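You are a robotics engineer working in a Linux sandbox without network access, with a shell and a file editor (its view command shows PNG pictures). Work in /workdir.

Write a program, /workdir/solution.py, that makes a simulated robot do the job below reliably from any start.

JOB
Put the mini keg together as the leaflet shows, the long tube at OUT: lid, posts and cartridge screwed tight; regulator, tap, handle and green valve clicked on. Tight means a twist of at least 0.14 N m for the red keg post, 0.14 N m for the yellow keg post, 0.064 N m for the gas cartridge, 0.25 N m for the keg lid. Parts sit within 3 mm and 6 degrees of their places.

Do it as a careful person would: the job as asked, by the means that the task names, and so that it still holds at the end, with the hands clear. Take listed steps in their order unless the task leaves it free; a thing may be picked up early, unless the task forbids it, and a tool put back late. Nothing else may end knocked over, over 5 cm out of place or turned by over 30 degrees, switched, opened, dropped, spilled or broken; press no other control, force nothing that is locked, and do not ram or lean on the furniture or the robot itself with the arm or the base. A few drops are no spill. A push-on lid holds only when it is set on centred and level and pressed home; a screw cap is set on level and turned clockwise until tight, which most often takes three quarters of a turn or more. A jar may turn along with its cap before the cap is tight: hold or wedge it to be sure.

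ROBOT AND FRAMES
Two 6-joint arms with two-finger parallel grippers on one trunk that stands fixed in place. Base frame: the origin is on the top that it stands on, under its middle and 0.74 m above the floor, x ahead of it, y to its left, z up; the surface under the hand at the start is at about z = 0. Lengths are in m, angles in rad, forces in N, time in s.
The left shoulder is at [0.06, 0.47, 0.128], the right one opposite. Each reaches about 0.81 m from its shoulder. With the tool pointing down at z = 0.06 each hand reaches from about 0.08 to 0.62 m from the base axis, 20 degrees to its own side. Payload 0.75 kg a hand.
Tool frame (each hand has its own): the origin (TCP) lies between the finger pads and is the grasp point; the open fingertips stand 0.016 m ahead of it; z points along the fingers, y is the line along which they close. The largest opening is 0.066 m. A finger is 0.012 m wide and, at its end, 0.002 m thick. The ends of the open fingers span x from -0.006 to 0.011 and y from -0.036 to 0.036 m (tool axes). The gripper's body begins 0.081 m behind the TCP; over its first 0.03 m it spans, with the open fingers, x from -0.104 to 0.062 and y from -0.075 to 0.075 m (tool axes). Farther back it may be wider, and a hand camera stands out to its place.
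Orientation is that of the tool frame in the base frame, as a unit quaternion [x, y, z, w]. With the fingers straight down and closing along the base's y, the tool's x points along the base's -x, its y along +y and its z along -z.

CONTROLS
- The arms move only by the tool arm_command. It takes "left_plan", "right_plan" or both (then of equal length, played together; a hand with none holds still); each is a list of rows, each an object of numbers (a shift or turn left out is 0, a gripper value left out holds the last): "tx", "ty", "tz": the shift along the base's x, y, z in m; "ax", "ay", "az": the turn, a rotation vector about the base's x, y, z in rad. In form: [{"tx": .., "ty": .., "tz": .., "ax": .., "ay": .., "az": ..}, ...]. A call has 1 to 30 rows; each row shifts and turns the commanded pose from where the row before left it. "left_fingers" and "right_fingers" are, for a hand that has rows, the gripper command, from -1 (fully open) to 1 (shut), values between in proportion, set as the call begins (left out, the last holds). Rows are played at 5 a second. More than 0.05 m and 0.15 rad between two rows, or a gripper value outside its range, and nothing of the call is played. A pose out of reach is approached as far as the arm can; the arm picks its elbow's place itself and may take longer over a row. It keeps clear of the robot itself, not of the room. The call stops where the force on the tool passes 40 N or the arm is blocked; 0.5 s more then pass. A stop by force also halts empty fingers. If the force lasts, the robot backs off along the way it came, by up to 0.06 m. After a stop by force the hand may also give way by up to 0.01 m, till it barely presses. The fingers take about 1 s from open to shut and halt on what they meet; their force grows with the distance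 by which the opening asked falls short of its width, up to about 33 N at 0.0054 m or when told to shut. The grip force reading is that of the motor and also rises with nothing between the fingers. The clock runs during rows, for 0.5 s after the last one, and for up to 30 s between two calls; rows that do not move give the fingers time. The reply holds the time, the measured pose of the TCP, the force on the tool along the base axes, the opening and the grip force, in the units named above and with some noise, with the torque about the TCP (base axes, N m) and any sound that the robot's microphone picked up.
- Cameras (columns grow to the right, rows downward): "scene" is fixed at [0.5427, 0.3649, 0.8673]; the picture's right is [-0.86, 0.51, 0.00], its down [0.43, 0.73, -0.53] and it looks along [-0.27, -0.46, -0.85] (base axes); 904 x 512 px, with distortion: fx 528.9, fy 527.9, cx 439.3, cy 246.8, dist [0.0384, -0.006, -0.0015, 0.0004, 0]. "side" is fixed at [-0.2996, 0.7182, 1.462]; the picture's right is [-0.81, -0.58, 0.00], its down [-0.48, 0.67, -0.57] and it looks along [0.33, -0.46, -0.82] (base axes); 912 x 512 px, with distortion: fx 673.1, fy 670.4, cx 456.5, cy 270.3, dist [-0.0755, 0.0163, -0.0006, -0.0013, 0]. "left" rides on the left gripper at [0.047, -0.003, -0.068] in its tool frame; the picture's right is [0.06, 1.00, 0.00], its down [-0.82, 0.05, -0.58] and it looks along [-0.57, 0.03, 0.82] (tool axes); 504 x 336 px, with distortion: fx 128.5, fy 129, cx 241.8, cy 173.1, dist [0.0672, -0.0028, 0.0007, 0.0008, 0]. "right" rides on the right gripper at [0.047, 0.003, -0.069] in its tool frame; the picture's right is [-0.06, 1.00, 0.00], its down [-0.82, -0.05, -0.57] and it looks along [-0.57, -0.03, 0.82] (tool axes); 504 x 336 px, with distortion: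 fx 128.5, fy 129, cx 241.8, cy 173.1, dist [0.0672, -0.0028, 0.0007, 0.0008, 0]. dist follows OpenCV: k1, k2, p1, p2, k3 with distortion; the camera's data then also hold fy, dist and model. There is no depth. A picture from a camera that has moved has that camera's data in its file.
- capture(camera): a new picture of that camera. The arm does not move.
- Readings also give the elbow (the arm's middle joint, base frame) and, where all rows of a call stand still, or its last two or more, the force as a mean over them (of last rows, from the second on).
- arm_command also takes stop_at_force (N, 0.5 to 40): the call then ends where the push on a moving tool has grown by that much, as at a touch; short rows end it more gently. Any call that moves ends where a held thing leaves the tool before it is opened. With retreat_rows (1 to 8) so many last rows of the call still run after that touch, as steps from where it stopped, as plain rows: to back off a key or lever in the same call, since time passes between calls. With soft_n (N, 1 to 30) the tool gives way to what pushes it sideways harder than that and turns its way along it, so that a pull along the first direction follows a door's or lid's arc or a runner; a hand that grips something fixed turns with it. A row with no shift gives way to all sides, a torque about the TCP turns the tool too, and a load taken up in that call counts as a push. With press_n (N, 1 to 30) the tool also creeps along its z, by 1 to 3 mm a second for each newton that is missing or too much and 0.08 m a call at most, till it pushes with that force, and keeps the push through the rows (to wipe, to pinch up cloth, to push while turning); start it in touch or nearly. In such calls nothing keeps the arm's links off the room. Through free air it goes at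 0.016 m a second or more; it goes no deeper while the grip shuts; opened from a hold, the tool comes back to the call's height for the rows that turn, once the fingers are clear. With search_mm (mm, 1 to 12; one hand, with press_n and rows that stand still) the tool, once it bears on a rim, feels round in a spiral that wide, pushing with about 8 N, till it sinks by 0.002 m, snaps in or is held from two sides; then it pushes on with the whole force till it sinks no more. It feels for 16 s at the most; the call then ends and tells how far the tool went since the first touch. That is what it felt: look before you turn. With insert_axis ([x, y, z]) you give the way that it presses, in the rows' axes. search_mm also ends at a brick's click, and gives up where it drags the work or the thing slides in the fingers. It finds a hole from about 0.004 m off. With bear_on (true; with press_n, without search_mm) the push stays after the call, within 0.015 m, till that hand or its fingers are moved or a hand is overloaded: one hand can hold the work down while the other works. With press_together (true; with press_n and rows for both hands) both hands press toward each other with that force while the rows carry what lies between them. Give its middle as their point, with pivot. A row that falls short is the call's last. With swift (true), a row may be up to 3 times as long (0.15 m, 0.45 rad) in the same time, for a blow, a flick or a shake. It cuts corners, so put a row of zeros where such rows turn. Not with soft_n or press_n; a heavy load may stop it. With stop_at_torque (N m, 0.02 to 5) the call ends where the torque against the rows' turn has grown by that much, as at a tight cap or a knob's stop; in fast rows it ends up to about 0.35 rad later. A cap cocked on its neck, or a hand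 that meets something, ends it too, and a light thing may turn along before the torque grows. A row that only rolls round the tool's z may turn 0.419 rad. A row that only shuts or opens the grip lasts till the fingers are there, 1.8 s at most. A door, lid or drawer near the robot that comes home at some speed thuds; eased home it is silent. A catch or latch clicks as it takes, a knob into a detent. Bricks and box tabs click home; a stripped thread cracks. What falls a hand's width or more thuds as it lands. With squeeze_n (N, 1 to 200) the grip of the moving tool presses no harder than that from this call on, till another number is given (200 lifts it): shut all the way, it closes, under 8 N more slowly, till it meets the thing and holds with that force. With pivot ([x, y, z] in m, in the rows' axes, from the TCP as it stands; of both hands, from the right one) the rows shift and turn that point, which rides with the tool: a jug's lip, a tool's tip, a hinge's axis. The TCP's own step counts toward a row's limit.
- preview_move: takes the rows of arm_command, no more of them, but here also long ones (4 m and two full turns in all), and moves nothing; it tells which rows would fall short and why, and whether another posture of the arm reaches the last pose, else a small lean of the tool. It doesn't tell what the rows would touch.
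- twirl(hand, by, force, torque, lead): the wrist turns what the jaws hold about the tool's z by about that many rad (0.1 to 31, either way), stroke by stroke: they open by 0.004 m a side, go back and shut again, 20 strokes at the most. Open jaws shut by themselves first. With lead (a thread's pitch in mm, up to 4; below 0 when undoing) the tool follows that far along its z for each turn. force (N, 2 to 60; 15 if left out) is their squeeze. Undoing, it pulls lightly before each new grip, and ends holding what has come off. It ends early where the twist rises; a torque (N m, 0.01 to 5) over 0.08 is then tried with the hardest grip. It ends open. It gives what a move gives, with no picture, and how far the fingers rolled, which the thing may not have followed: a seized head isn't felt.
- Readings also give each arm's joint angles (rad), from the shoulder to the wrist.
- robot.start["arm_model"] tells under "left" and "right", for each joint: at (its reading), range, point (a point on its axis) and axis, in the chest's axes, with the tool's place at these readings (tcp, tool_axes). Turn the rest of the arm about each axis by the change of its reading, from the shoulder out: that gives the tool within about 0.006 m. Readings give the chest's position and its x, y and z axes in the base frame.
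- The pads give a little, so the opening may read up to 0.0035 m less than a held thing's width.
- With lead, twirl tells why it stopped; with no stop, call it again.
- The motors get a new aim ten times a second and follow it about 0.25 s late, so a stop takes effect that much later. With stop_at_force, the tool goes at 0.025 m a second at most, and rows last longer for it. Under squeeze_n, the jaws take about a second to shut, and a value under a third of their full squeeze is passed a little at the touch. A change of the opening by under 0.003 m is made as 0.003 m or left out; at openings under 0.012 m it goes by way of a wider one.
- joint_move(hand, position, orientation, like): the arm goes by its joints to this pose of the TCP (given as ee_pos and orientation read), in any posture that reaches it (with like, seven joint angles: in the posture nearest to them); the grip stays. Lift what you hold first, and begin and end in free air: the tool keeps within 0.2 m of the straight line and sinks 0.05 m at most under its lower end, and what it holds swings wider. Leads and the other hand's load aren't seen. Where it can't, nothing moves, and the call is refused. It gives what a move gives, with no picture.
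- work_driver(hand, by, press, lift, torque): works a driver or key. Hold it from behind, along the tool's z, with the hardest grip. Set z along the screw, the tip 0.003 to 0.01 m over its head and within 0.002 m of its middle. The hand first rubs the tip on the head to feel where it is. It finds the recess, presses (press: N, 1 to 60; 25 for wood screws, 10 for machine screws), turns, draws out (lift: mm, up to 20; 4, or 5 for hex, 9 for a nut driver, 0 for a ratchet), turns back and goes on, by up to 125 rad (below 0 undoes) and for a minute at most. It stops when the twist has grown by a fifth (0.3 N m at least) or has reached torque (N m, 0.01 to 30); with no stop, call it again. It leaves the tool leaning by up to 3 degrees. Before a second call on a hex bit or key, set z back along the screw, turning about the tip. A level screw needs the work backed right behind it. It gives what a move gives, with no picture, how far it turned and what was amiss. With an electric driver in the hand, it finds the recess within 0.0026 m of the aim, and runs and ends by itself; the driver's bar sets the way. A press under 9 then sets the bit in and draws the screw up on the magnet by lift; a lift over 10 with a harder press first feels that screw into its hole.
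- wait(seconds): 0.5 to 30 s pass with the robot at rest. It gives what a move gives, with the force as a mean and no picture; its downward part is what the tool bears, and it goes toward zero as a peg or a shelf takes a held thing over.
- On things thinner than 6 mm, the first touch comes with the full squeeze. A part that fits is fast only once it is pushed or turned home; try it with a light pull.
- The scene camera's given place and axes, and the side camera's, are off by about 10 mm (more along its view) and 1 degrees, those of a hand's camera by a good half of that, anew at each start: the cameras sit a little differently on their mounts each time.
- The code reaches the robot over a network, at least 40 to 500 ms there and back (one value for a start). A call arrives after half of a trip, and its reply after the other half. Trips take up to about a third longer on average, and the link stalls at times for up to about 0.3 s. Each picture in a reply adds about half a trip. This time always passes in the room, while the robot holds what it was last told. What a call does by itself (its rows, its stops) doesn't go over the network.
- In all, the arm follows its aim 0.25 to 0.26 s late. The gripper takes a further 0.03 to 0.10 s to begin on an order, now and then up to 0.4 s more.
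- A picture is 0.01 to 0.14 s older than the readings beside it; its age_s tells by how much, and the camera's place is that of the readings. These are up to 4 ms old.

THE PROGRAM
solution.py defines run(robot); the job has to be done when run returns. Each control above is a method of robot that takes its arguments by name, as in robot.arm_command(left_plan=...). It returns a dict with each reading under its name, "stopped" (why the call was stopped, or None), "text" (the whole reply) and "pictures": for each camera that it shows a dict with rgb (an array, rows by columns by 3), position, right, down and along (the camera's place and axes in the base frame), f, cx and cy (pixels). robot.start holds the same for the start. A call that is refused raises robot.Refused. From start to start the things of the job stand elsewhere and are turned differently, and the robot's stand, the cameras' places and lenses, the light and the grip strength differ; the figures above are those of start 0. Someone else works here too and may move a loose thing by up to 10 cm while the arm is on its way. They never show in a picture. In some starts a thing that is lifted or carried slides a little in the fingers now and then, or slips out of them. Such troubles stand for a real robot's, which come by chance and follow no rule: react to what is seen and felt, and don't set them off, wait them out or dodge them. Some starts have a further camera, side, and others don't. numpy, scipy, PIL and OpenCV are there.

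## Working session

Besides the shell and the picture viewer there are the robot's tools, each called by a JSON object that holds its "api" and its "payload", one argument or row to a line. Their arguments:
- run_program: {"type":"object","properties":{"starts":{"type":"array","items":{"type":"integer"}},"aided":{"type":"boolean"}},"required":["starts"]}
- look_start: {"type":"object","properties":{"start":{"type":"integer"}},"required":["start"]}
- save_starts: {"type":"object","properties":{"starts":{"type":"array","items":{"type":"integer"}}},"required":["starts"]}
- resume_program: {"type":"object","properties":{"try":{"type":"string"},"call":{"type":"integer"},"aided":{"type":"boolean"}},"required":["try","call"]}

Start 0 reads:
clock: 0.0
left_ee_pos: [0.2866, 0.0352, 0.2409]
left_orientation: [0.002, 1.0, 0.008, -0.003]
left_wrist_force: [-0.1, 0.1, 0.6]
left_torque: [-0.02, 0.02, -0.01]
left_opening: 0.0659
left_grasp_force: 0.0
left_joint angles: [1.091, 0.546, 0.0, 0.73, 0.0, 1.883, 1.086]
left_elbow: [0.155, 0.287, 0.353]
right_ee_pos: [0.3146, -0.2753, 0.2645]
right_orientation: [-0.002, 1.0, -0.004, -0.004]
right_wrist_force: [0.0, -0.2, 0.0]
right_torque: [0.0, 0.0, -0.04]
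right_opening: 0.0659
right_grasp_force: 0.1
right_joint angles: [0.654, -0.115, 0.0, 1.581, -0.002, 1.689, 0.649]
right_elbow: [0.0799, -0.455, 0.4331]
chest position: [0.0, 0.0002, 0.1279]
chest axes: [[1.0, 0.0004, 0.0], [-0.0004, 1.0, 0.0], [0.0, 0.0, 1.0]]
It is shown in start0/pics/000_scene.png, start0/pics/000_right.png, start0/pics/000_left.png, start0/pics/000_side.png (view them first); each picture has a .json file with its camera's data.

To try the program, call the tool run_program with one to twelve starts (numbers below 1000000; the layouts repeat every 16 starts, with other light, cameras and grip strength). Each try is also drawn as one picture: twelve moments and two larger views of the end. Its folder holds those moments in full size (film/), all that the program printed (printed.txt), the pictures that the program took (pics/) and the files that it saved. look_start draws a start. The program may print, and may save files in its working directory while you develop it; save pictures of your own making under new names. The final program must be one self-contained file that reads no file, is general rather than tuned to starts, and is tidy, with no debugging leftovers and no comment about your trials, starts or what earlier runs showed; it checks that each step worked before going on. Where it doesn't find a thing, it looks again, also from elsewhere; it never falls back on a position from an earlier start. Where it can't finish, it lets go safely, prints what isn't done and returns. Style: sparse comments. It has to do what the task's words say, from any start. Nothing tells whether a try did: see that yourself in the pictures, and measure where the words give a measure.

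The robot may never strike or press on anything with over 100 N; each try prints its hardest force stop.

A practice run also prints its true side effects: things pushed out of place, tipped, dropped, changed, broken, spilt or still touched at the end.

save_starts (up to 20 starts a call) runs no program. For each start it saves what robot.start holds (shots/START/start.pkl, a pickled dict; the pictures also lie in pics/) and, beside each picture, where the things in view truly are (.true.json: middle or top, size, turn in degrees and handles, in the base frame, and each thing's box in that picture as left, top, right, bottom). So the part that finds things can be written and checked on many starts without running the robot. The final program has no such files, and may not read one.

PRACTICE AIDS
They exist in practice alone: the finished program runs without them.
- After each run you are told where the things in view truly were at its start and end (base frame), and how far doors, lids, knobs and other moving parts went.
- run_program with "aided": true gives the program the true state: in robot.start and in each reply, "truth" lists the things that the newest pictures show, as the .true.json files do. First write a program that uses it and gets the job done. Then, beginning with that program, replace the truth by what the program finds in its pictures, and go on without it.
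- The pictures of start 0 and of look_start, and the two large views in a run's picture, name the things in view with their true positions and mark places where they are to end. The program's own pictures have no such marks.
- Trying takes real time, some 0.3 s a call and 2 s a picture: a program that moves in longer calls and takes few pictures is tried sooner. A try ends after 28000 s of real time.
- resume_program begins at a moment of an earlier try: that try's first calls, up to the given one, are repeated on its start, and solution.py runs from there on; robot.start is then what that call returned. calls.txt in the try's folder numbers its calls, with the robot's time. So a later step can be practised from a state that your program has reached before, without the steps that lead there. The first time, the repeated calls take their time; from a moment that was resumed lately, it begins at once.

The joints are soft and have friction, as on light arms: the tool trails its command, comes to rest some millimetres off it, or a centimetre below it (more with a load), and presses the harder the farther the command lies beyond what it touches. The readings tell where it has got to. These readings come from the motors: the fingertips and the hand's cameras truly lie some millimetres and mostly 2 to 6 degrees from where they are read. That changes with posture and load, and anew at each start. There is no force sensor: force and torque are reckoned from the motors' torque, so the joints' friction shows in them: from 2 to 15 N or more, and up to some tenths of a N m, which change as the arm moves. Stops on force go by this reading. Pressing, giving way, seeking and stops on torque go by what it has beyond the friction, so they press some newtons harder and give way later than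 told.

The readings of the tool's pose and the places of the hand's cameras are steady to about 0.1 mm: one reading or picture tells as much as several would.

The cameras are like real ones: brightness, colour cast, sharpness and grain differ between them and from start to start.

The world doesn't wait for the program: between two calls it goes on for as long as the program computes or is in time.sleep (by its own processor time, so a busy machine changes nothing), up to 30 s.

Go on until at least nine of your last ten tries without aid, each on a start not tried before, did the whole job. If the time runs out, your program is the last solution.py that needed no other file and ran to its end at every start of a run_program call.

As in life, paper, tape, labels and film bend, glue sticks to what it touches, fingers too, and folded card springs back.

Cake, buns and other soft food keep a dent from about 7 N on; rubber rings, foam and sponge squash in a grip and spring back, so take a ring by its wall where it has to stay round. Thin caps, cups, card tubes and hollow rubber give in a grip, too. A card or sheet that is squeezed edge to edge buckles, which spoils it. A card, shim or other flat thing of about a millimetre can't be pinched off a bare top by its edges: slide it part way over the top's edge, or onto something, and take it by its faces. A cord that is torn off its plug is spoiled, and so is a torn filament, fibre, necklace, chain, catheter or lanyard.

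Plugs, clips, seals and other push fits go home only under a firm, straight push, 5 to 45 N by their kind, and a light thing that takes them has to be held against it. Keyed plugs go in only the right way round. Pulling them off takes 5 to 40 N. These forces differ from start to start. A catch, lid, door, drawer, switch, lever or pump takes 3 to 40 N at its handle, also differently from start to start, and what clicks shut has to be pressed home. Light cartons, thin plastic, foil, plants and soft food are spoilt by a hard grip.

```bash
cd /workdir; ls -laR . | head -50; cat start0/pics/*.json; nproc; free -g; python3 -V; pip list 2>/dev/null
```

```text
.:
total 16
drwxr-xr-x  4 agent agent 4096 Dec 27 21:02 .
drwxr-xr-x 22 root  root  4096 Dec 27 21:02 ..
drwxr-xr-x  2 agent agent 4096 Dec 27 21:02 pics
drwxr-xr-x  3 agent agent 4096 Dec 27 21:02 start0

./pics:
total 8
drwxr-xr-x 2 agent agent 4096 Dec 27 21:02 .
drwxr-xr-x 4 agent agent 4096 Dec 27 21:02 ..

./start0:
total 12
drwxr-xr-x 3 agent agent 4096 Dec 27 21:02 .
drwxr-xr-x 4 agent agent 4096 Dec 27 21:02 ..
drwxr-xr-x 2 agent agent 4096 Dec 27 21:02 pics

./start0/pics:
total 1784
drwxr-xr-x 2 agent agent   4096 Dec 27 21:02 .
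drwxr-xr-x 3 agent agent   4096 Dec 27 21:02 ..
-rw-r--r-- 1 agent agent    272 Jan  1  1970 000_left.json
-rw-r--r-- 1 agent agent 252147 Jan  1  1970 000_left.png
-rw-r--r-- 1 agent agent    278 Jan  1  1970 000_right.json
-rw-r--r-- 1 agent agent 221491 Jan  1  1970 000_right.png
-rw-r--r-- 1 agent agent    275 Jan  1  1970 000_scene.json
-rw-r--r-- 1 agent agent 643486 Jan  1  1970 000_scene.png
-rw-r--r-- 1 agent agent    278 Jan  1  1970 000_side.json
-rw-r--r-- 1 agent agent 675303 Jan  1  1970 000_side.png
{"position": [0.2396, 0.0322, 0.31], "right": [-0.0573, 0.9983, 0.0151], "down": [0.8213, 0.0385, 0.5692], "along": [0.5676, 0.045, -0.822], "f": 128.5, "cx": 241.8, "cy": 173.1, "fy": 129.0, "dist": [0.0672, -0.0028, 0.0007, 0.0008, 0], "model": "radial", "age_s": 0.099}{"position": [0.2672, -0.2719, 0.3327], "right": [0.0555, 0.9984, -0.0106], "down": [0.8227, -0.0397, 0.567], "along": [0.5657, -0.0402, -0.8236], "f": 128.5, "cx": 241.8, "cy": 173.1, "fy": 129.0, "dist": [0.0672, -0.0028, 0.0007, 0.0008, 0], "model": "radial", "age_s": 0.093}{"position": [0.5427, 0.3649, 0.8673], "right": [-0.8588, 0.5122, 0.0], "down": [0.4333, 0.7266, -0.5332], "along": [-0.2731, -0.4579, -0.846], "f": 528.9, "cx": 439.3, "cy": 246.8, "fy": 527.9, "dist": [0.0384, -0.006, -0.0015, 0.0004, 0], "model": "radial", "age_s": 0.117}{"position": [-0.2996, 0.7182, 1.462], "right": [-0.8124, -0.5831, 0.0], "down": [-0.479, 0.6674, -0.5701], "along": [0.3324, -0.4632, -0.8215], "f": 673.1, "cx": 456.5, "cy": 270.3, "fy": 670.4, "dist": [-0.0755, 0.0163, -0.0006, -0.0013, 0], "model": "radial", "age_s": 0.092}2
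               total        used        free      shared  buff/cache   available
Mem:               3           0           3           0           0           3
Swap:              0           0           0
Python 3.13.15
```

View /workdir/start0/pics/000_scene.png

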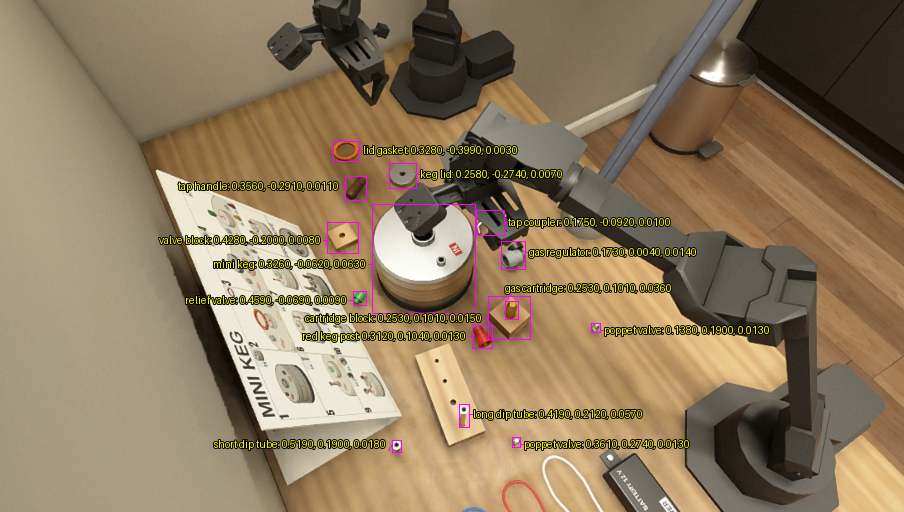

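View /workdir/start0/pics/000_side.png

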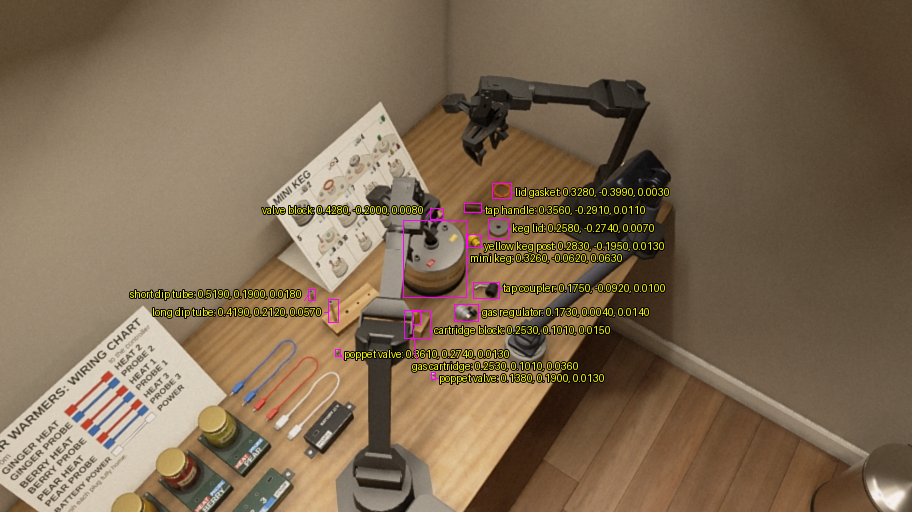

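View /workdir/start0/pics/000_left.png

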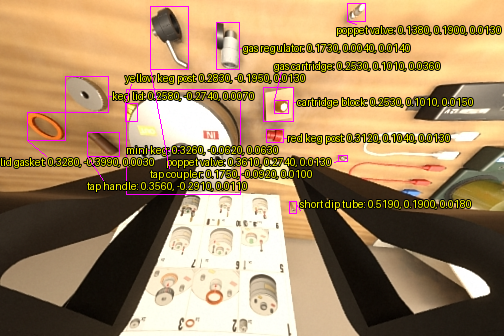

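View /workdir/start0/pics/000_right.png

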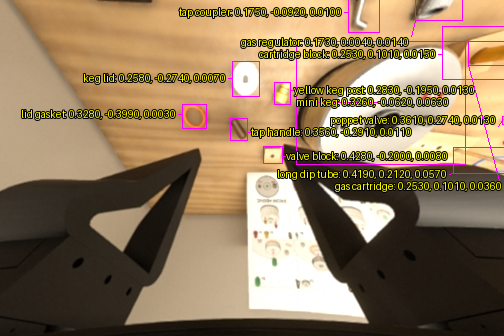

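{"api": "save_starts", "payload": {
  "starts": [0,1,2,3,4,5,6,7,8,9,10,11,12,13,14,15]
}}

```text
shots/0: start.pkl, pics/000_scene.true.json, pics/000_right.true.json, pics/000_left.true.json, pics/000_side.true.json
shots/1: start.pkl, pics/000_scene.true.json, pics/000_right.true.json, pics/000_left.true.json, pics/000_side.true.json
shots/2: start.pkl, pics/000_scene.true.json, pics/000_right.true.json, pics/000_left.true.json, pics/000_side.true.json
shots/3: start.pkl, pics/000_scene.true.json, pics/000_right.true.json, pics/000_left.true.json, pics/000_side.true.json
shots/4: start.pkl, pics/000_scene.true.json, pics/000_right.true.json, pics/000_left.true.json, pics/000_side.true.json
shots/5: start.pkl, pics/000_scene.true.json, pics/000_right.true.json, pics/000_left.true.json, pics/000_side.true.json
shots/6: start.pkl, pics/000_scene.true.json, pics/000_right.true.json, pics/000_left.true.json, pics/000_side.true.json
shots/7: start.pkl, pics/000_scene.true.json, pics/000_right.true.json, pics/000_left.true.json, pics/000_side.true.json
shots/8: start.pkl, pics/000_scene.true.json, pics/000_right.true.json, pics/000_left.true.json, pics/000_side.true.json
shots/9: start.pkl, pics/000_scene.true.json, pics/000_right.true.json, pics/000_left.true.json, pics/000_side.true.json
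shots/10: start.pkl, pics/000_scene.true.json, pics/000_right.true.json, pics/000_left.true.json, pics/000_side.true.json
shots/11: start.pkl, pics/000_scene.true.json, pics/000_right.true.json, pics/000_left.true.json, pics/000_side.true.json
shots/12: start.pkl, pics/000_scene.true.json, pics/000_right.true.json, pics/000_left.true.json, pics/000_side.true.json
shots/13: start.pkl, pics/000_scene.true.json, pics/000_right.true.json, pics/000_left.true.json, pics/000_side.true.json
shots/14: start.pkl, pics/000_scene.true.json, pics/000_right.true.json, pics/000_left.true.json, pics/000_side.true.json
shots/15: start.pkl, pics/000_scene.true.json, pics/000_right.true.json, pics/000_left.true.json, pics/000_side.true.json
```

```bash
cd /workdir; ls -R shots | head -40; python3 -c "
import numpy, scipy, cv2, PIL; print(numpy.__version__, scipy.__version__, cv2.__version__, PIL.__version__)"; which gcc g++ cc; python3 -c "import torch" ; python3 -c "import sklearn"; python3 -c "import matplotlib"; python3 -c "import numba"; df -h /workdir
```

```text
shots:
0
1
10
11
12
13
14
15
2
3
4
5
6
7
8
9

shots/0:
pics
start.pkl

shots/0/pics:
000_left.json
000_left.png
000_left.true.json
000_right.json
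000_right.png
000_right.true.json
000_scene.json
000_scene.png
000_scene.true.json
000_side.json
000_side.png
000_side.true.json

shots/1:
pics
start.pkl

2.3.5 1.16.1 4.12.0 12.3.0
Filesystem      Size  Used Avail Use% Mounted on
/dev/vda        252G  1.4G   80G   2% /which: no gcc in (/usr/local/sbin:/usr/local/bin:/usr/sbin:/usr/bin:/sbin:/bin)
which: no g++ in (/usr/local/sbin:/usr/local/bin:/usr/sbin:/usr/bin:/sbin:/bin)
which: no cc in (/usr/local/sbin:/usr/local/bin:/usr/sbin:/usr/bin:/sbin:/bin)
Traceback (most recent call last):
  File "<string>", line 1, in <module>
    import torch
ModuleNotFoundError: No module named 'torch'
Traceback (most recent call last):
  File "<string>", line 1, in <module>
    import sklearn
ModuleNotFoundError: No module named 'sklearn'
Traceback (most recent call last):
  File "<string>", line 1, in <module>
    import matplotlib
ModuleNotFoundError: No module named 'matplotlib'
Traceback (most recent call last):
  File "<string>", line 1, in <module>
    import numba
ModuleNotFoundError: No module named 'numba'
```

```bash
cd /workdir; cat shots/0/pics/000_scene.true.json; echo; python3 -c "
import pickle
d=pickle.load(open('shots/0/start.pkl','rb'))
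for k,v in d.items():
    if k=='pictures':
        for c,p in v.items(): print(c,{a:(b if a!='rgb' else b.shape) for a,b in p.items()})
    else: print(k,':',v)
"
```

```text
{"time_s": 0.0, "things": [{"name": "mini keg", "centre": [0.326, -0.062, 0.063], "size": [0.176, 0.176, 0.126], "yaw": -90.0, "tilt": 0, "foot_top_z": [0.0, 0.126], "box": [372, 204, 475, 313]}, {"name": "short dip tube", "centre": [0.519, 0.19, 0.018], "size": [0.014, 0.014, 0.036], "yaw": -118.0, "tilt": 0, "foot_top_z": [0.0, 0.036], "box": [392, 440, 401, 452]}, {"name": "long dip tube", "centre": [0.419, 0.212, 0.057], "size": [0.014, 0.014, 0.106], "yaw": -100.0, "tilt": 0, "foot_top_z": [0.004, 0.11], "box": [459, 404, 469, 427]}, {"name": "poppet valve", "centre": [0.361, 0.274, 0.013], "size": [0.01, 0.01, 0.025], "yaw": -21.0, "tilt": 0, "foot_top_z": [0.0, 0.025], "box": [512, 437, 520, 447]}, {"name": "poppet valve", "centre": [0.138, 0.19, 0.013], "size": [0.01, 0.01, 0.025], "yaw": 131.0, "tilt": 0, "foot_top_z": [0.0, 0.025], "box": [591, 323, 600, 332]}, {"name": "lid gasket", "centre": [0.328, -0.399, 0.003], "size": [0.054, 0.054, 0.006], "yaw": 13.0, "tilt": 0, "foot_top_z": [0.0, 0.006], "box": [333, 141, 359, 161]}, {"name": "keg lid", "centre": [0.258, -0.274, 0.007], "size": [0.054, 0.054, 0.014], "yaw": 99.0, "tilt": 0, "foot_top_z": [0.0, 0.014], "box": [389, 163, 416, 188]}, {"name": "relief valve", "centre": [0.459, -0.069, 0.009], "size": [0.018, 0.018, 0.022], "yaw": 28.0, "tilt": 90, "foot_top_z": [0.0, 0.018], "box": [353, 291, 366, 305]}, {"name": "red keg post", "centre": [0.312, 0.104, 0.013], "size": [0.026, 0.026, 0.033], "yaw": -96.0, "tilt": 90, "foot_top_z": [0.0, 0.026], "box": [472, 325, 492, 348]}, {"name": "yellow keg post", "centre": [0.283, -0.195, 0.013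], "size": [0.026, 0.026, 0.033], "yaw": 162.0, "tilt": 90, "foot_top_z": [0.0, 0.026]}, {"name": "gas regulator", "centre": [0.173, 0.004, 0.014], "size": [0.03, 0.037, 0.047], "yaw": 138.0, "tilt": 99, "foot_top_z": [-0.006, 0.035], "box": [501, 241, 525, 269]}, {"name": "tap coupler", "centre": [0.175, -0.092, 0.01], "size": [0.03, 0.065, 0.041], "yaw": -13.0, "tilt": 98, "foot_top_z": [-0.015, 0.035], "box": [476, 210, 504, 235]}, {"name": "tap handle", "centre": [0.356, -0.291, 0.011], "size": [0.024, 0.024, 0.05], "yaw": -148.0, "tilt": 87, "foot_top_z": [-0.002, 0.024], "box": [345, 176, 366, 200]}, {"name": "gas cartridge", "centre": [0.253, 0.101, 0.036], "size": [0.018, 0.018, 0.064], "yaw": -80.0, "tilt": 0, "foot_top_z": [0.004, 0.068], "box": [505, 301, 518, 319]}, {"name": "cartridge block", "centre": [0.253, 0.101, 0.015], "size": [0.05, 0.05, 0.03], "yaw": -80.0, "tilt": 0, "foot_top_z": [0.0, 0.03], "box": [488, 296, 530, 339]}, {"name": "valve block", "centre": [0.428, -0.2, 0.008], "size": [0.044, 0.044, 0.016], "yaw": -90.0, "tilt": 0, "foot_top_z": [0.0, 0.016], "box": [327, 222, 358, 253]}]}
stopped : None
text : clock: 0.0
left_ee_pos: [0.2866, 0.0352, 0.2409]
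left_orientation: [0.002, 1.0, 0.008, -0.003]
left_wrist_force: [-0.1, 0.1, 0.6]
left_torque: [-0.02, 0.02, -0.01]
left_opening: 0.0659
left_grasp_force: 0.0
left_joint angles: [1.091, 0.546, 0.0, 0.73, 0.0, 1.883, 1.086]
left_elbow: [0.155, 0.287, 0.353]
right_ee_pos: [0.3146, -0.2753, 0.2645]
right_orientation: [-0.002, 1.0, -0.004, -0.004]
right_wrist_force: [0.0, -0.2, 0.0]
right_torque: [0.0, 0.0, -0.04]
right_opening: 0.0659
right_grasp_force: 0.1
right_joint angles: [0.654, -0.115, 0.0, 1.581, -0.002, 1.689, 0.649]
right_elbow: [0.0799, -0.455, 0.4331]
chest position: [0.0, 0.0002, 0.1279]
chest axes: [[1.0, 0.0004, 0.0], [-0.0004, 1.0, 0.0], [0.0, 0.0, 1.0]]
clock : 0.0
left_ee_pos : [0.2866, 0.0352, 0.2409]
left_orientation : [0.002, 1.0, 0.008, -0.003]
left_wrist_force : [-0.1, 0.1, 0.6]
left_torque : [-0.02, 0.02, -0.01]
left_opening : 0.0659
left_grasp_force : 0.0
left_joint angles : [1.091, 0.546, 0.0, 0.73, 0.0, 1.883, 1.086]
left_elbow : [0.155, 0.287, 0.353]
right_ee_pos : [0.3146, -0.2753, 0.2645]
right_orientation : [-0.002, 1.0, -0.004, -0.004]
right_wrist_force : [0.0, -0.2, 0.0]
right_torque : [0.0, 0.0, -0.04]
right_opening : 0.0659
right_grasp_force : 0.1
right_joint angles : [0.654, -0.115, 0.0, 1.581, -0.002, 1.689, 0.649]
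right_elbow : [0.0799, -0.455, 0.4331]
chest position : [0.0, 0.0002, 0.1279]
chest axes : [[1.0, 0.0004, 0.0], [-0.0004, 1.0, 0.0], [0.0, 0.0, 1.0]]
scene {'position': array([0.5427, 0.3649, 0.8673]), 'right': array([-0.8588,  0.5122,  0.    ]), 'down': array([ 0.4333,  0.7266, -0.5332]), 'along': array([-0.2731, -0.4579, -0.846 ]), 'f': 528.9, 'cx': 439.3, 'cy': 246.8, 'fy': 527.9, 'dist': array([ 0.0384, -0.006 , -0.0015,  0.0004,  0.    ]), 'model': 'radial', 'age_s': 0.117, 'rgb': (512, 904, 3)}
right {'position': array([ 0.2672, -0.2719,  0.3327]), 'right': array([ 0.0555,  0.9984, -0.0106]), 'down': array([ 0.8227, -0.0397,  0.567 ]), 'along': array([ 0.5657, -0.0402, -0.8236]), 'f': 128.5, 'cx': 241.8, 'cy': 173.1, 'fy': 129.0, 'dist': array([ 0.0672, -0.0028,  0.0007,  0.0008,  0.    ]), 'model': 'radial', 'age_s': 0.093, 'rgb': (336, 504, 3)}
left {'position': array([0.2396, 0.0322, 0.31  ]), 'right': array([-0.0573,  0.9983,  0.0151]), 'down': array([0.8213, 0.0385, 0.5692]), 'along': array([ 0.5676,  0.045 , -0.822 ]), 'f': 128.5, 'cx': 241.8, 'cy': 173.1, 'fy': 129.0, 'dist': array([ 0.0672, -0.0028,  0.0007,  0.0008,  0.    ]), 'model': 'radial', 'age_s': 0.099, 'rgb': (336, 504, 3)}
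side {'position': array([-0.2996,  0.7182,  1.462 ]), 'right': array([-0.8124, -0.5831,  0.    ]), 'down': array([-0.479 ,  0.6674, -0.5701]), 'along': array([ 0.3324, -0.4632, -0.8215]), 'f': 673.1, 'cx': 456.5, 'cy': 270.3, 'fy': 670.4, 'dist': array([-0.0755,  0.0163, -0.0006, -0.0013,  0.    ]), 'model': 'radial', 'age_s': 0.092, 'rgb': (512, 912, 3)}
arm_model : {'left': {'at': [1.09083, 0.54664, 0.0, 0.72885, -0.00035, 1.88338, 1.08647], 'range': [[-3.05433, 3.05433], [-1.81514, 1.22173], [0.0, 0.0], [0.03491, 3.10669], [-3.05433, 3.05433], [-1.8326, 2.19911], [-3.05433, 3.05433]], 'point': [[0.06, 0.47, -0.048], [0.06, 0.47, 0.0], [0.06, 0.47, 0.0], [0.1555, 0.2866, 0.2254], [0.2438, 0.1168, 0.2836], [0.288, 0.032, 0.3127], [0.2872, 0.0336, 0.208]], 'axis': [[0.0, 0.0, -1.0], [0.887, 0.4617, 0.0], [0.0, 0.0, 0.0], [0.887, 0.4617, 0.0], [-0.4417, 0.8486, -0.291], [0.887, 0.4618, 0.0003], [0.0077, -0.0154, 0.9999]], 'slides': [False, False, False, False, False, False, False], 'tcp': [0.2866, 0.035, 0.113], 'tool_axes': [[-1.0, 0.0035, 0.007], [0.0036, 0.9999, 0.0153], [-0.0069, 0.0154, -0.9999]]}, 'right': {'at': [0.65363, -0.11519, 0.0, 1.58092, -0.00157, 1.68913, 0.64944], 'range': [[-3.05433, 3.05433], [-1.81514, 1.22173], [0.0, 0.0], [0.03491, 3.10669], [-3.05433, 3.05433], [-1.8326, 2.19911], [-3.05433, 3.05433]], 'point': [[0.06, -0.47, -0.048], [0.06, -0.47, 0.0], [0.06, -0.47, 0.0], [0.0796, -0.455, 0.3049], [0.2375, -0.334, 0.3259], [0.3164, -0.2735, 0.3363], [0.3154, -0.2745, 0.2316]], 'axis': [[0.0, 0.0, 1.0], [-0.6081, 0.7938, 0.0], [0.0, 0.0, 0.0], [-0.6081, 0.7938, 0.0], [0.7895, 0.6048, 0.1048], [-0.608, 0.7939, -0.0015], [-0.0097, -0.0093, -0.9999]], 'slides': [False, False, False, False, False, False, False], 'tcp': [0.3146, -0.2754, 0.1366], 'tool_axes':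 [[-1.0, -0.0032, 0.0089], [-0.0033, 1.0, -0.0093], [-0.0089, -0.0093, -0.9999]]}}
```

{"api": "look_start", "payload": {
  "start": 1
}}

```text
clock: 0.0
left_ee_pos: [0.3967, 0.4697, 0.2638]
left_orientation: [0.002, 1.0, 0.002, -0.006]
left_wrist_force: [-0.3, -0.7, -0.1]
left_torque: [0.0, -0.04, 0.03]
left_opening: 0.066
left_grasp_force: 0.1
left_joint angles: [0.003, -0.061, 0.0, 1.524, -0.003, 1.693, -0.002]
left_elbow: [0.1011, 0.47, 0.4311]
right_ee_pos: [0.3056, -0.4129, 0.2694]
right_orientation: [-0.001, 1.0, -0.003, -0.006]
right_wrist_force: [-0.9, 0.1, 0.3]
right_torque: [0.02, 0.0, -0.03]
right_opening: 0.066
right_grasp_force: 0.1
right_joint angles: [0.23, -0.335, 0.0, 1.778, -0.002, 1.712, 0.227]
right_elbow: [0.0179, -0.4799, 0.4309]
chest position: [0.0002, 0.0001, 0.1281]
chest axes: [[1.0, 0.0, 0.0], [0.0, 1.0, 0.0], [0.0, 0.0, 1.0]]
pictures: runs/002_start1/pics/000_scene.png, runs/002_start1/pics/000_right.png, runs/002_start1/pics/000_left.png, runs/002_start1/pics/000_side.png
```

View /workdir/runs/002_start1/pics/000_scene.png

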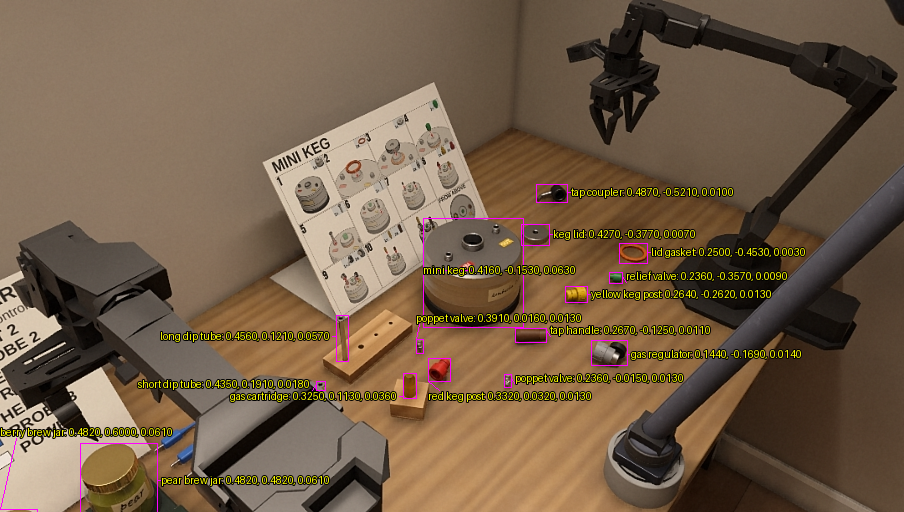

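```bash
cd /workdir; mkdir -p tmp; cat > tmp/m.py <<'E'
import cv2, numpy as np, json, glob
for g in range(4):
    ims=[]
    for i in range(4*g,4*g+4):
        im=cv2.imread(f'shots/{i}/pics/000_scene.png')
        im=cv2.resize(im,(904,512)) if im.shape[:2]!=(512,904) else im
        cv2.putText(im,str(i),(10,30),0,1,(0,0,255),2)
        ims.append(im)
    cv2.imwrite(f'tmp/m{g}.png',np.vstack([np.hstack(ims[:2]),np.hstack(ims[2:])]))
for i in range(16):
    print('==',i)
    for c in ['scene','side','left']:
        try: print(c,open(f'shots/{i}/pics/000_{c}.json').read(), cv2.imread(f'shots/{i}/pics/000_{c}.png').shape)
        except: pass
E
python3 tmp/m.py
```

```text
== 0
scene {"position": [0.5427, 0.3649, 0.8673], "right": [-0.8588, 0.5122, 0.0], "down": [0.4333, 0.7266, -0.5332], "along": [-0.2731, -0.4579, -0.846], "f": 528.9, "cx": 439.3, "cy": 246.8, "fy": 527.9, "dist": [0.0384, -0.006, -0.0015, 0.0004, 0], "model": "radial", "age_s": 0.117} (512, 904, 3)
side {"position": [-0.2996, 0.7182, 1.462], "right": [-0.8124, -0.5831, 0.0], "down": [-0.479, 0.6674, -0.5701], "along": [0.3324, -0.4632, -0.8215], "f": 673.1, "cx": 456.5, "cy": 270.3, "fy": 670.4, "dist": [-0.0755, 0.0163, -0.0006, -0.0013, 0], "model": "radial", "age_s": 0.092} (512, 912, 3)
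left {"position": [0.2396, 0.0322, 0.31], "right": [-0.0573, 0.9983, 0.0151], "down": [0.8213, 0.0385, 0.5692], "along": [0.5676, 0.045, -0.822], "f": 128.5, "cx": 241.8, "cy": 173.1, "fy": 129.0, "dist": [0.0672, -0.0028, 0.0007, 0.0008, 0], "model": "radial", "age_s": 0.099} (336, 504, 3)
== 1
scene {"position": [-0.1717, 0.6353, 0.8288], "right": [-0.7629, -0.6465, 0.0], "down": [-0.3841, 0.4533, -0.8044], "along": [0.52, -0.6137, -0.5942], "f": 706.1, "cx": 439.3, "cy": 246.8, "fy": 704.8, "dist": [0.0384, -0.006, -0.0015, 0.0004, 0], "model": "radial", "age_s": 0.036} (512, 904, 3)
side {"position": [0.439, 0.7514, 0.8281], "right": [-0.9879, 0.1548, 0.0], "down": [0.0992, 0.6328, -0.7679], "along": [-0.1189, -0.7586, -0.6406], "f": 673.1, "cx": 456.5, "cy": 270.3, "fy": 670.4, "dist": [-0.0755, 0.0163, -0.0006, -0.0013, 0], "model": "radial", "age_s": 0.055} (512, 912, 3)
left {"position": [0.35, 0.4674, 0.3331], "right": [-0.0558, 0.9984, 0.004], "down": [0.8251, 0.0438, 0.5634], "along": [0.5623, 0.0347, -0.8263], "f": 128.5, "cx": 241.8, "cy": 173.1, "fy": 129.0, "dist": [0.0672, -0.0028, 0.0007, 0.0008, 0], "model": "radial", "age_s": 0.054} (336, 504, 3)
== 2
scene {"position": [0.3157, 0.6413, 0.7172], "right": [-0.9995, 0.0331, 0.0], "down": [0.0226, 0.6823, -0.7307], "along": [-0.0242, -0.7303, -0.6827], "f": 529.4, "cx": 439.3, "cy": 246.8, "fy": 528.4, "dist": [0.0384, -0.006, -0.0015, 0.0004, 0], "model": "radial", "age_s": 0.079} (512, 904, 3)
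side {"position": [-0.5687, 0.9747, 1.1676], "right": [-0.7895, -0.6137, 0.0], "down": [-0.384, 0.4941, -0.78], "along": [0.4787, -0.6159, -0.6258], "f": 673.1, "cx": 456.5, "cy": 270.3, "fy": 670.4, "dist": [-0.0755, 0.0163, -0.0006, -0.0013, 0], "model": "radial", "age_s": 0.069} (512, 912, 3)
left {"position": [0.2407, 0.0082, 0.3099], "right": [-0.0544, 0.9984, 0.0154], "down": [0.8208, 0.0359, 0.5701], "along": [0.5687, 0.0437, -0.8214], "f": 128.5, "cx": 241.8, "cy": 173.1, "fy": 129.0, "dist": [0.0672, -0.0028, 0.0007, 0.0008, 0], "model": "radial", "age_s": 0.036} (336, 504, 3)
== 3
scene {"position": [-0.1008, 0.2108, 1.0961], "right": [-0.3453, -0.9385, 0.0], "down": [-0.8426, 0.31, -0.4403], "along": [0.4132, -0.152, -0.8978], "f": 706.1, "cx": 439.3, "cy": 246.8, "fy": 704.8, "dist": [0.0384, -0.006, -0.0015, 0.0004, 0], "model": "radial", "age_s": 0.03} (512, 904, 3)
side {"position": [-0.1681, 0.709, 0.7539], "right": [-0.8307, -0.5567, 0.0], "down": [-0.3056, 0.456, -0.8359], "along": [0.4653, -0.6944, -0.5489], "f": 673.1, "cx": 456.5, "cy": 270.3, "fy": 670.4, "dist": [-0.0755, 0.0163, -0.0006, -0.0013, 0], "model": "radial", "age_s": 0.026} (512, 912, 3)
left {"position": [0.2548, 0.4681, 0.3882], "right": [-0.0556, 0.9984, 0.0017], "down": [0.8241, 0.0449, 0.5647], "along": [0.5638, 0.0329, -0.8253], "f": 128.5, "cx": 241.8, "cy": 173.1, "fy": 129.0, "dist": [0.0672, -0.0028, 0.0007, 0.0008, 0], "model": "radial", "age_s": 0.022} (336, 504, 3)
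== 4
scene {"position": [-0.1531, 0.4387, 0.944], "right": [-0.8255, -0.5644, 0.0], "down": [-0.4137, 0.6052, -0.6801], "along": [0.3838, -0.5615, -0.7331], "f": 706.1, "cx": 439.3, "cy": 246.8, "fy": 704.8, "dist": [0.0384, -0.006, -0.0015, 0.0004, 0], "model": "radial", "age_s": 0.049} (512, 904, 3)
side {"position": [0.484, 0.5161, 0.9431], "right": [-0.928, 0.3726, 0.0], "down": [0.2946, 0.7338, -0.6121], "along": [-0.2281, -0.568, -0.7908], "f": 632.7, "cx": 456.5, "cy": 270.3, "fy": 630.1, "dist": [-0.0755, 0.0163, -0.0006, -0.0013, 0], "model": "radial", "age_s": 0.03} (512, 912, 3)
left {"position": [0.3511, 0.4674, 0.3624], "right": [-0.0608, 0.9981, 0.0038], "down": [0.8252, 0.0482, 0.5628], "along": [0.5616, 0.0373, -0.8266], "f": 128.5, "cx": 241.8, "cy": 173.1, "fy": 129.0, "dist": [0.0672, -0.0028, 0.0007, 0.0008, 0], "model": "radial", "age_s": 0.049} (336, 504, 3)
== 5
scene {"position": [-0.2818, 0.3421, 0.7537], "right": [-0.6807, -0.7325, 0.0], "down": [-0.5029, 0.4673, -0.7271], "along": [0.5326, -0.495, -0.6865], "f": 688.2, "cx": 439.3, "cy": 246.8, "fy": 686.9, "dist": [0.0384, -0.006, -0.0015, 0.0004, 0], "model": "radial", "age_s": 0.039} (512, 904, 3)
side {"position": [0.4844, 0.6815, 1.0612], "right": [-0.9217, 0.3879, 0.0], "down": [0.3037, 0.7217, -0.6221], "along": [-0.2413, -0.5734, -0.7829], "f": 673.1, "cx": 456.5, "cy": 270.3, "fy": 670.4, "dist": [-0.0755, 0.0163, -0.0006, -0.0013, 0], "model": "radial", "age_s": 0.05} (512, 912, 3)
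left {"position": [0.2405, 0.0249, 0.3108], "right": [-0.0565, 0.9983, 0.0152], "down": [0.8211, 0.0378, 0.5694], "along": [0.5679, 0.0447, -0.8219], "f": 128.5, "cx": 241.8, "cy": 173.1, "fy": 129.0, "dist": [0.0672, -0.0028, 0.0007, 0.0008, 0], "model": "radial", "age_s": 0.036} (336, 504, 3)
== 6
scene {"position": [-0.1526, 0.5734, 0.9619], "right": [-0.7481, -0.6635, 0.0], "down": [-0.4819, 0.5433, -0.6874], "along": [0.4561, -0.5143, -0.7263], "f": 706.1, "cx": 439.3, "cy": 246.8, "fy": 704.8, "dist": [0.0384, -0.006, -0.0015, 0.0004, 0], "model": "radial", "age_s": 0.035} (512, 904, 3)
side {"position": [0.6152, 0.587, 0.9611], "right": [-0.8735, 0.4868, 0.0], "down": [0.3797, 0.6813, -0.6259], "along": [-0.3046, -0.5467, -0.7799], "f": 645.8, "cx": 456.5, "cy": 270.3, "fy": 643.2, "dist": [-0.0755, 0.0163, -0.0006, -0.0013, 0], "model": "radial", "age_s": 0.052} (512, 912, 3)
left {"position": [0.2553, 0.4667, 0.3868], "right": [-0.0603, 0.9982, 0.0034], "down": [0.8226, 0.0477, 0.5667], "along": [0.5655, 0.0369, -0.8239], "f": 128.5, "cx": 241.8, "cy": 173.1, "fy": 129.0, "dist": [0.0672, -0.0028, 0.0007, 0.0008, 0], "model": "radial", "age_s": 0.038} (336, 504, 3)
== 7
scene {"position": [0.4792, 0.4341, 0.8371], "right": [-0.8973, 0.4414, 0.0], "down": [0.3611, 0.734, -0.5752], "along": [-0.2539, -0.5161, -0.818], "f": 520.6, "cx": 439.3, "cy": 246.8, "fy": 519.6, "dist": [0.0384, -0.006, -0.0015, 0.0004, 0], "model": "radial", "age_s": 0.097} (512, 904, 3)
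side {"position": [-0.4381, 0.7352, 1.4532], "right": [-0.7586, -0.6516, 0.0], "down": [-0.5215, 0.6071, -0.5995], "along": [0.3907, -0.4548, -0.8004], "f": 673.1, "cx": 456.5, "cy": 270.3, "fy": 670.4, "dist": [-0.0755, 0.0163, -0.0006, -0.0013, 0], "model": "radial", "age_s": 0.064} (512, 912, 3)
left {"position": [0.2407, 0.019, 0.311], "right": [-0.0564, 0.9983, 0.0149], "down": [0.822, 0.0379, 0.5684], "along": [0.5668, 0.0443, -0.8227], "f": 128.5, "cx": 241.8, "cy": 173.1, "fy": 129.0, "dist": [0.0672, -0.0028, 0.0007, 0.0008, 0], "model": "radial", "age_s": 0.045} (336, 504, 3)
== 8
scene {"position": [0.304, 0.6665, 0.697], "right": [-0.9945, 0.1044, 0.0], "down": [0.068, 0.6478, -0.7587], "along": [-0.0792, -0.7546, -0.6514], "f": 575.8, "cx": 439.3, "cy": 246.8, "fy": 574.7, "dist": [0.0384, -0.006, -0.0015, 0.0004, 0], "model": "radial", "age_s": 0.118} (512, 904, 3)
side {"position": [-0.464, 0.8009, 1.4225], "right": [-0.7641, -0.6451, 0.0], "down": [-0.493, 0.5838, -0.6451], "along": [0.4162, -0.4929, -0.7641], "f": 673.1, "cx": 456.5, "cy": 270.3, "fy": 670.4, "dist": [-0.0755, 0.0163, -0.0006, -0.0013, 0], "model": "radial", "age_s": 0.101} (512, 912, 3)
left {"position": [0.2401, 0.0312, 0.3099], "right": [-0.0561, 0.9983, 0.0165], "down": [0.8216, 0.0368, 0.5688], "along": [0.5673, 0.0454, -0.8222], "f": 128.5, "cx": 241.8, "cy": 173.1, "fy": 129.0, "dist": [0.0672, -0.0028, 0.0007, 0.0008, 0], "model": "radial", "age_s": 0.105} (336, 504, 3)
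== 9
scene {"position": [-0.0447, 0.5886, 0.9566], "right": [-0.8161, -0.5779, 0.0], "down": [-0.4384, 0.6191, -0.6515], "along": [0.3765, -0.5317, -0.7586], "f": 706.1, "cx": 439.3, "cy": 246.8, "fy": 704.8, "dist": [0.0384, -0.006, -0.0015, 0.0004, 0], "model": "radial", "age_s": 0.079} (512, 904, 3)
side {"position": [-0.2149, -0.5034, 0.9565], "right": [0.5785, -0.8157, 0.0], "down": [-0.6278, -0.4452, -0.6385], "along": [0.5209, 0.3694, -0.7696], "f": 586.4, "cx": 456.5, "cy": 270.3, "fy": 584.0, "dist": [-0.0755, 0.0163, -0.0006, -0.0013, 0], "model": "radial", "age_s": 0.081} (512, 912, 3)
left {"position": [0.3515, 0.4676, 0.3774], "right": [-0.0619, 0.9981, 0.0021], "down": [0.8245, 0.05, 0.5637], "along": [0.5626, 0.0366, -0.826], "f": 128.5, "cx": 241.8, "cy": 173.1, "fy": 129.0, "dist": [0.0672, -0.0028, 0.0007, 0.0008, 0], "model": "radial", "age_s": 0.04} (336, 504, 3)
== 10
scene {"position": [-0.275, 0.5089, 0.8149], "right": [-0.7128, -0.7014, 0.0], "down": [-0.445, 0.4522, -0.773], "along": [0.5422, -0.551, -0.6344], "f": 706.1, "cx": 439.3, "cy": 246.8, "fy": 704.8, "dist": [0.0384, -0.006, -0.0015, 0.0004, 0], "model": "radial", "age_s": 0.087} (512, 904, 3)
side {"position": [-0.251, -0.517, 0.8143], "right": [0.6286, -0.7777, 0.0], "down": [-0.5245, -0.424, -0.7383], "along": [0.5742, 0.4641, -0.6745], "f": 624.3, "cx": 456.5, "cy": 270.3, "fy": 621.7, "dist": [-0.0755, 0.0163, -0.0006, -0.0013, 0], "model": "radial", "age_s": 0.089} (512, 912, 3)
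left {"position": [0.3508, 0.4679, 0.3656], "right": [-0.056, 0.9984, 0.0026], "down": [0.8245, 0.0447, 0.564], "along": [0.563, 0.0337, -0.8257], "f": 128.5, "cx": 241.8, "cy": 173.1, "fy": 129.0, "dist": [0.0672, -0.0028, 0.0007, 0.0008, 0], "model": "radial", "age_s": 0.102} (336, 504, 3)
== 11
scene {"position": [-0.3504, 0.7255, 0.9947], "right": [-0.7596, -0.6504, 0.0], "down": [-0.4311, 0.5035, -0.7487], "along": [0.4869, -0.5688, -0.6629], "f": 706.1, "cx": 439.3, "cy": 246.8, "fy": 704.8, "dist": [0.0384, -0.006, -0.0015, 0.0004, 0], "model": "radial", "age_s": 0.099} (512, 904, 3)
side {"position": [0.3837, 0.9107, 0.9941], "right": [-0.9799, 0.1996, 0.0], "down": [0.1403, 0.6886, -0.7115], "along": [-0.142, -0.6972, -0.7027], "f": 673.1, "cx": 456.5, "cy": 270.3, "fy": 670.4, "dist": [-0.0755, 0.0163, -0.0006, -0.0013, 0], "model": "radial", "age_s": 0.058} (512, 912, 3)
left {"position": [0.2949, 0.0847, 0.3121], "right": [-0.0546, 0.9984, 0.0114], "down": [0.823, 0.0386, 0.5668], "along": [0.5655, 0.0403, -0.8237], "f": 128.5, "cx": 241.8, "cy": 173.1, "fy": 129.0, "dist": [0.0672, -0.0028, 0.0007, 0.0008, 0], "model": "radial", "age_s": 0.052} (336, 504, 3)
== 12
scene {"position": [-0.2607, -0.4884, 0.7615], "right": [0.5895, -0.8078, 0.0], "down": [-0.5536, -0.404, -0.7282], "along": [0.5882, 0.4293, -0.6854], "f": 599.9, "cx": 439.3, "cy": 246.8, "fy": 598.8, "dist": [0.0384, -0.006, -0.0015, 0.0004, 0], "model": "radial", "age_s": 0.025} (512, 904, 3)
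side {"position": [-0.3205, 1.2153, 1.23], "right": [-0.8947, -0.4467, 0.0], "down": [-0.273, 0.5467, -0.7916], "along": [0.3536, -0.7082, -0.611], "f": 673.1, "cx": 456.5, "cy": 270.3, "fy": 670.4, "dist": [-0.0755, 0.0163, -0.0006, -0.0013, 0], "model": "radial", "age_s": 0.021} (512, 912, 3)
left {"position": [0.3497, 0.4673, 0.3389], "right": [-0.0613, 0.9981, 0.0006], "down": [0.8245, 0.0503, 0.5637], "along": [0.5627, 0.0351, -0.8259], "f": 128.5, "cx": 241.8, "cy": 173.1, "fy": 129.0, "dist": [0.0672, -0.0028, 0.0007, 0.0008, 0], "model": "radial", "age_s": 0.034} (336, 504, 3)
== 13
scene {"position": [-0.345, 0.6487, 0.7502], "right": [-0.7019, -0.7123, 0.0], "down": [-0.3978, 0.392, -0.8295], "along": [0.5908, -0.5822, -0.5585], "f": 706.1, "cx": 439.3, "cy": 246.8, "fy": 704.8, "dist": [0.0384, -0.006, -0.0015, 0.0004, 0], "model": "radial", "age_s": 0.11} (512, 904, 3)
side {"position": [0.5214, 0.6846, 0.8888], "right": [-0.9325, 0.3611, 0.0], "down": [0.2552, 0.6591, -0.7074], "along": [-0.2554, -0.6597, -0.7068], "f": 673.1, "cx": 456.5, "cy": 270.3, "fy": 670.4, "dist": [-0.0755, 0.0163, -0.0006, -0.0013, 0], "model": "radial", "age_s": 0.127} (512, 912, 3)
left {"position": [0.3485, 0.4663, 0.2725], "right": [-0.0592, 0.9982, 0.0024], "down": [0.8257, 0.0476, 0.5621], "along": [0.561, 0.0353, -0.827], "f": 128.5, "cx": 241.8, "cy": 173.1, "fy": 129.0, "dist": [0.0672, -0.0028, 0.0007, 0.0008, 0], "model": "radial", "age_s": 0.134} (336, 504, 3)
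== 14
scene {"position": [-0.2492, 0.5688, 0.8183], "right": [-0.6477, -0.7619, 0.0], "down": [-0.4841, 0.4116, -0.7721], "along": [0.5883, -0.5001, -0.6355], "f": 706.1, "cx": 439.3, "cy": 246.8, "fy": 704.8, "dist": [0.0384, -0.006, -0.0015, 0.0004, 0], "model": "radial", "age_s": 0.115} (512, 904, 3)
side {"position": [0.5331, 0.6183, 0.8881], "right": [-0.913, 0.4079, 0.0], "down": [0.2939, 0.6579, -0.6934], "along": [-0.2828, -0.6331, -0.7206], "f": 673.1, "cx": 456.5, "cy": 270.3, "fy": 670.4, "dist": [-0.0755, 0.0163, -0.0006, -0.0013, 0], "model": "radial", "age_s": 0.057} (512, 912, 3)
left {"position": [0.3509, 0.4685, 0.3446], "right": [-0.0598, 0.9982, -0.0012], "down": [0.8249, 0.0501, 0.5631], "along": [0.5621, 0.0326, -0.8264], "f": 128.5, "cx": 241.8, "cy": 173.1, "fy": 129.0, "dist": [0.0672, -0.0028, 0.0007, 0.0008, 0], "model": "radial", "age_s": 0.043} (336, 504, 3)
== 15
scene {"position": [0.5396, 0.5942, 0.5918], "right": [-0.8529, 0.522, 0.0], "down": [0.2991, 0.4887, -0.8196], "along": [-0.4278, -0.699, -0.573], "f": 625.3, "cx": 439.3, "cy": 246.8, "fy": 624.2, "dist": [0.0384, -0.006, -0.0015, 0.0004, 0], "model": "radial", "age_s": 0.053} (512, 904, 3)
side {"position": [-0.5675, 0.8542, 1.2411], "right": [-0.7791, -0.6269, 0.0], "down": [-0.421, 0.5231, -0.741], "along": [0.4646, -0.5773, -0.6715], "f": 673.1, "cx": 456.5, "cy": 270.3, "fy": 670.4, "dist": [-0.0755, 0.0163, -0.0006, -0.0013, 0], "model": "radial", "age_s": 0.045} (512, 912, 3)
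left {"position": [0.2406, 0.0044, 0.3107], "right": [-0.0557, 0.9983, 0.0159], "down": [0.8212, 0.0367, 0.5694], "along": [0.5679, 0.0447, -0.8218], "f": 128.5, "cx": 241.8, "cy": 173.1, "fy": 129.0, "dist": [0.0672, -0.0028, 0.0007, 0.0008, 0], "model": "radial", "age_s": 0.03} (336, 504, 3)
```

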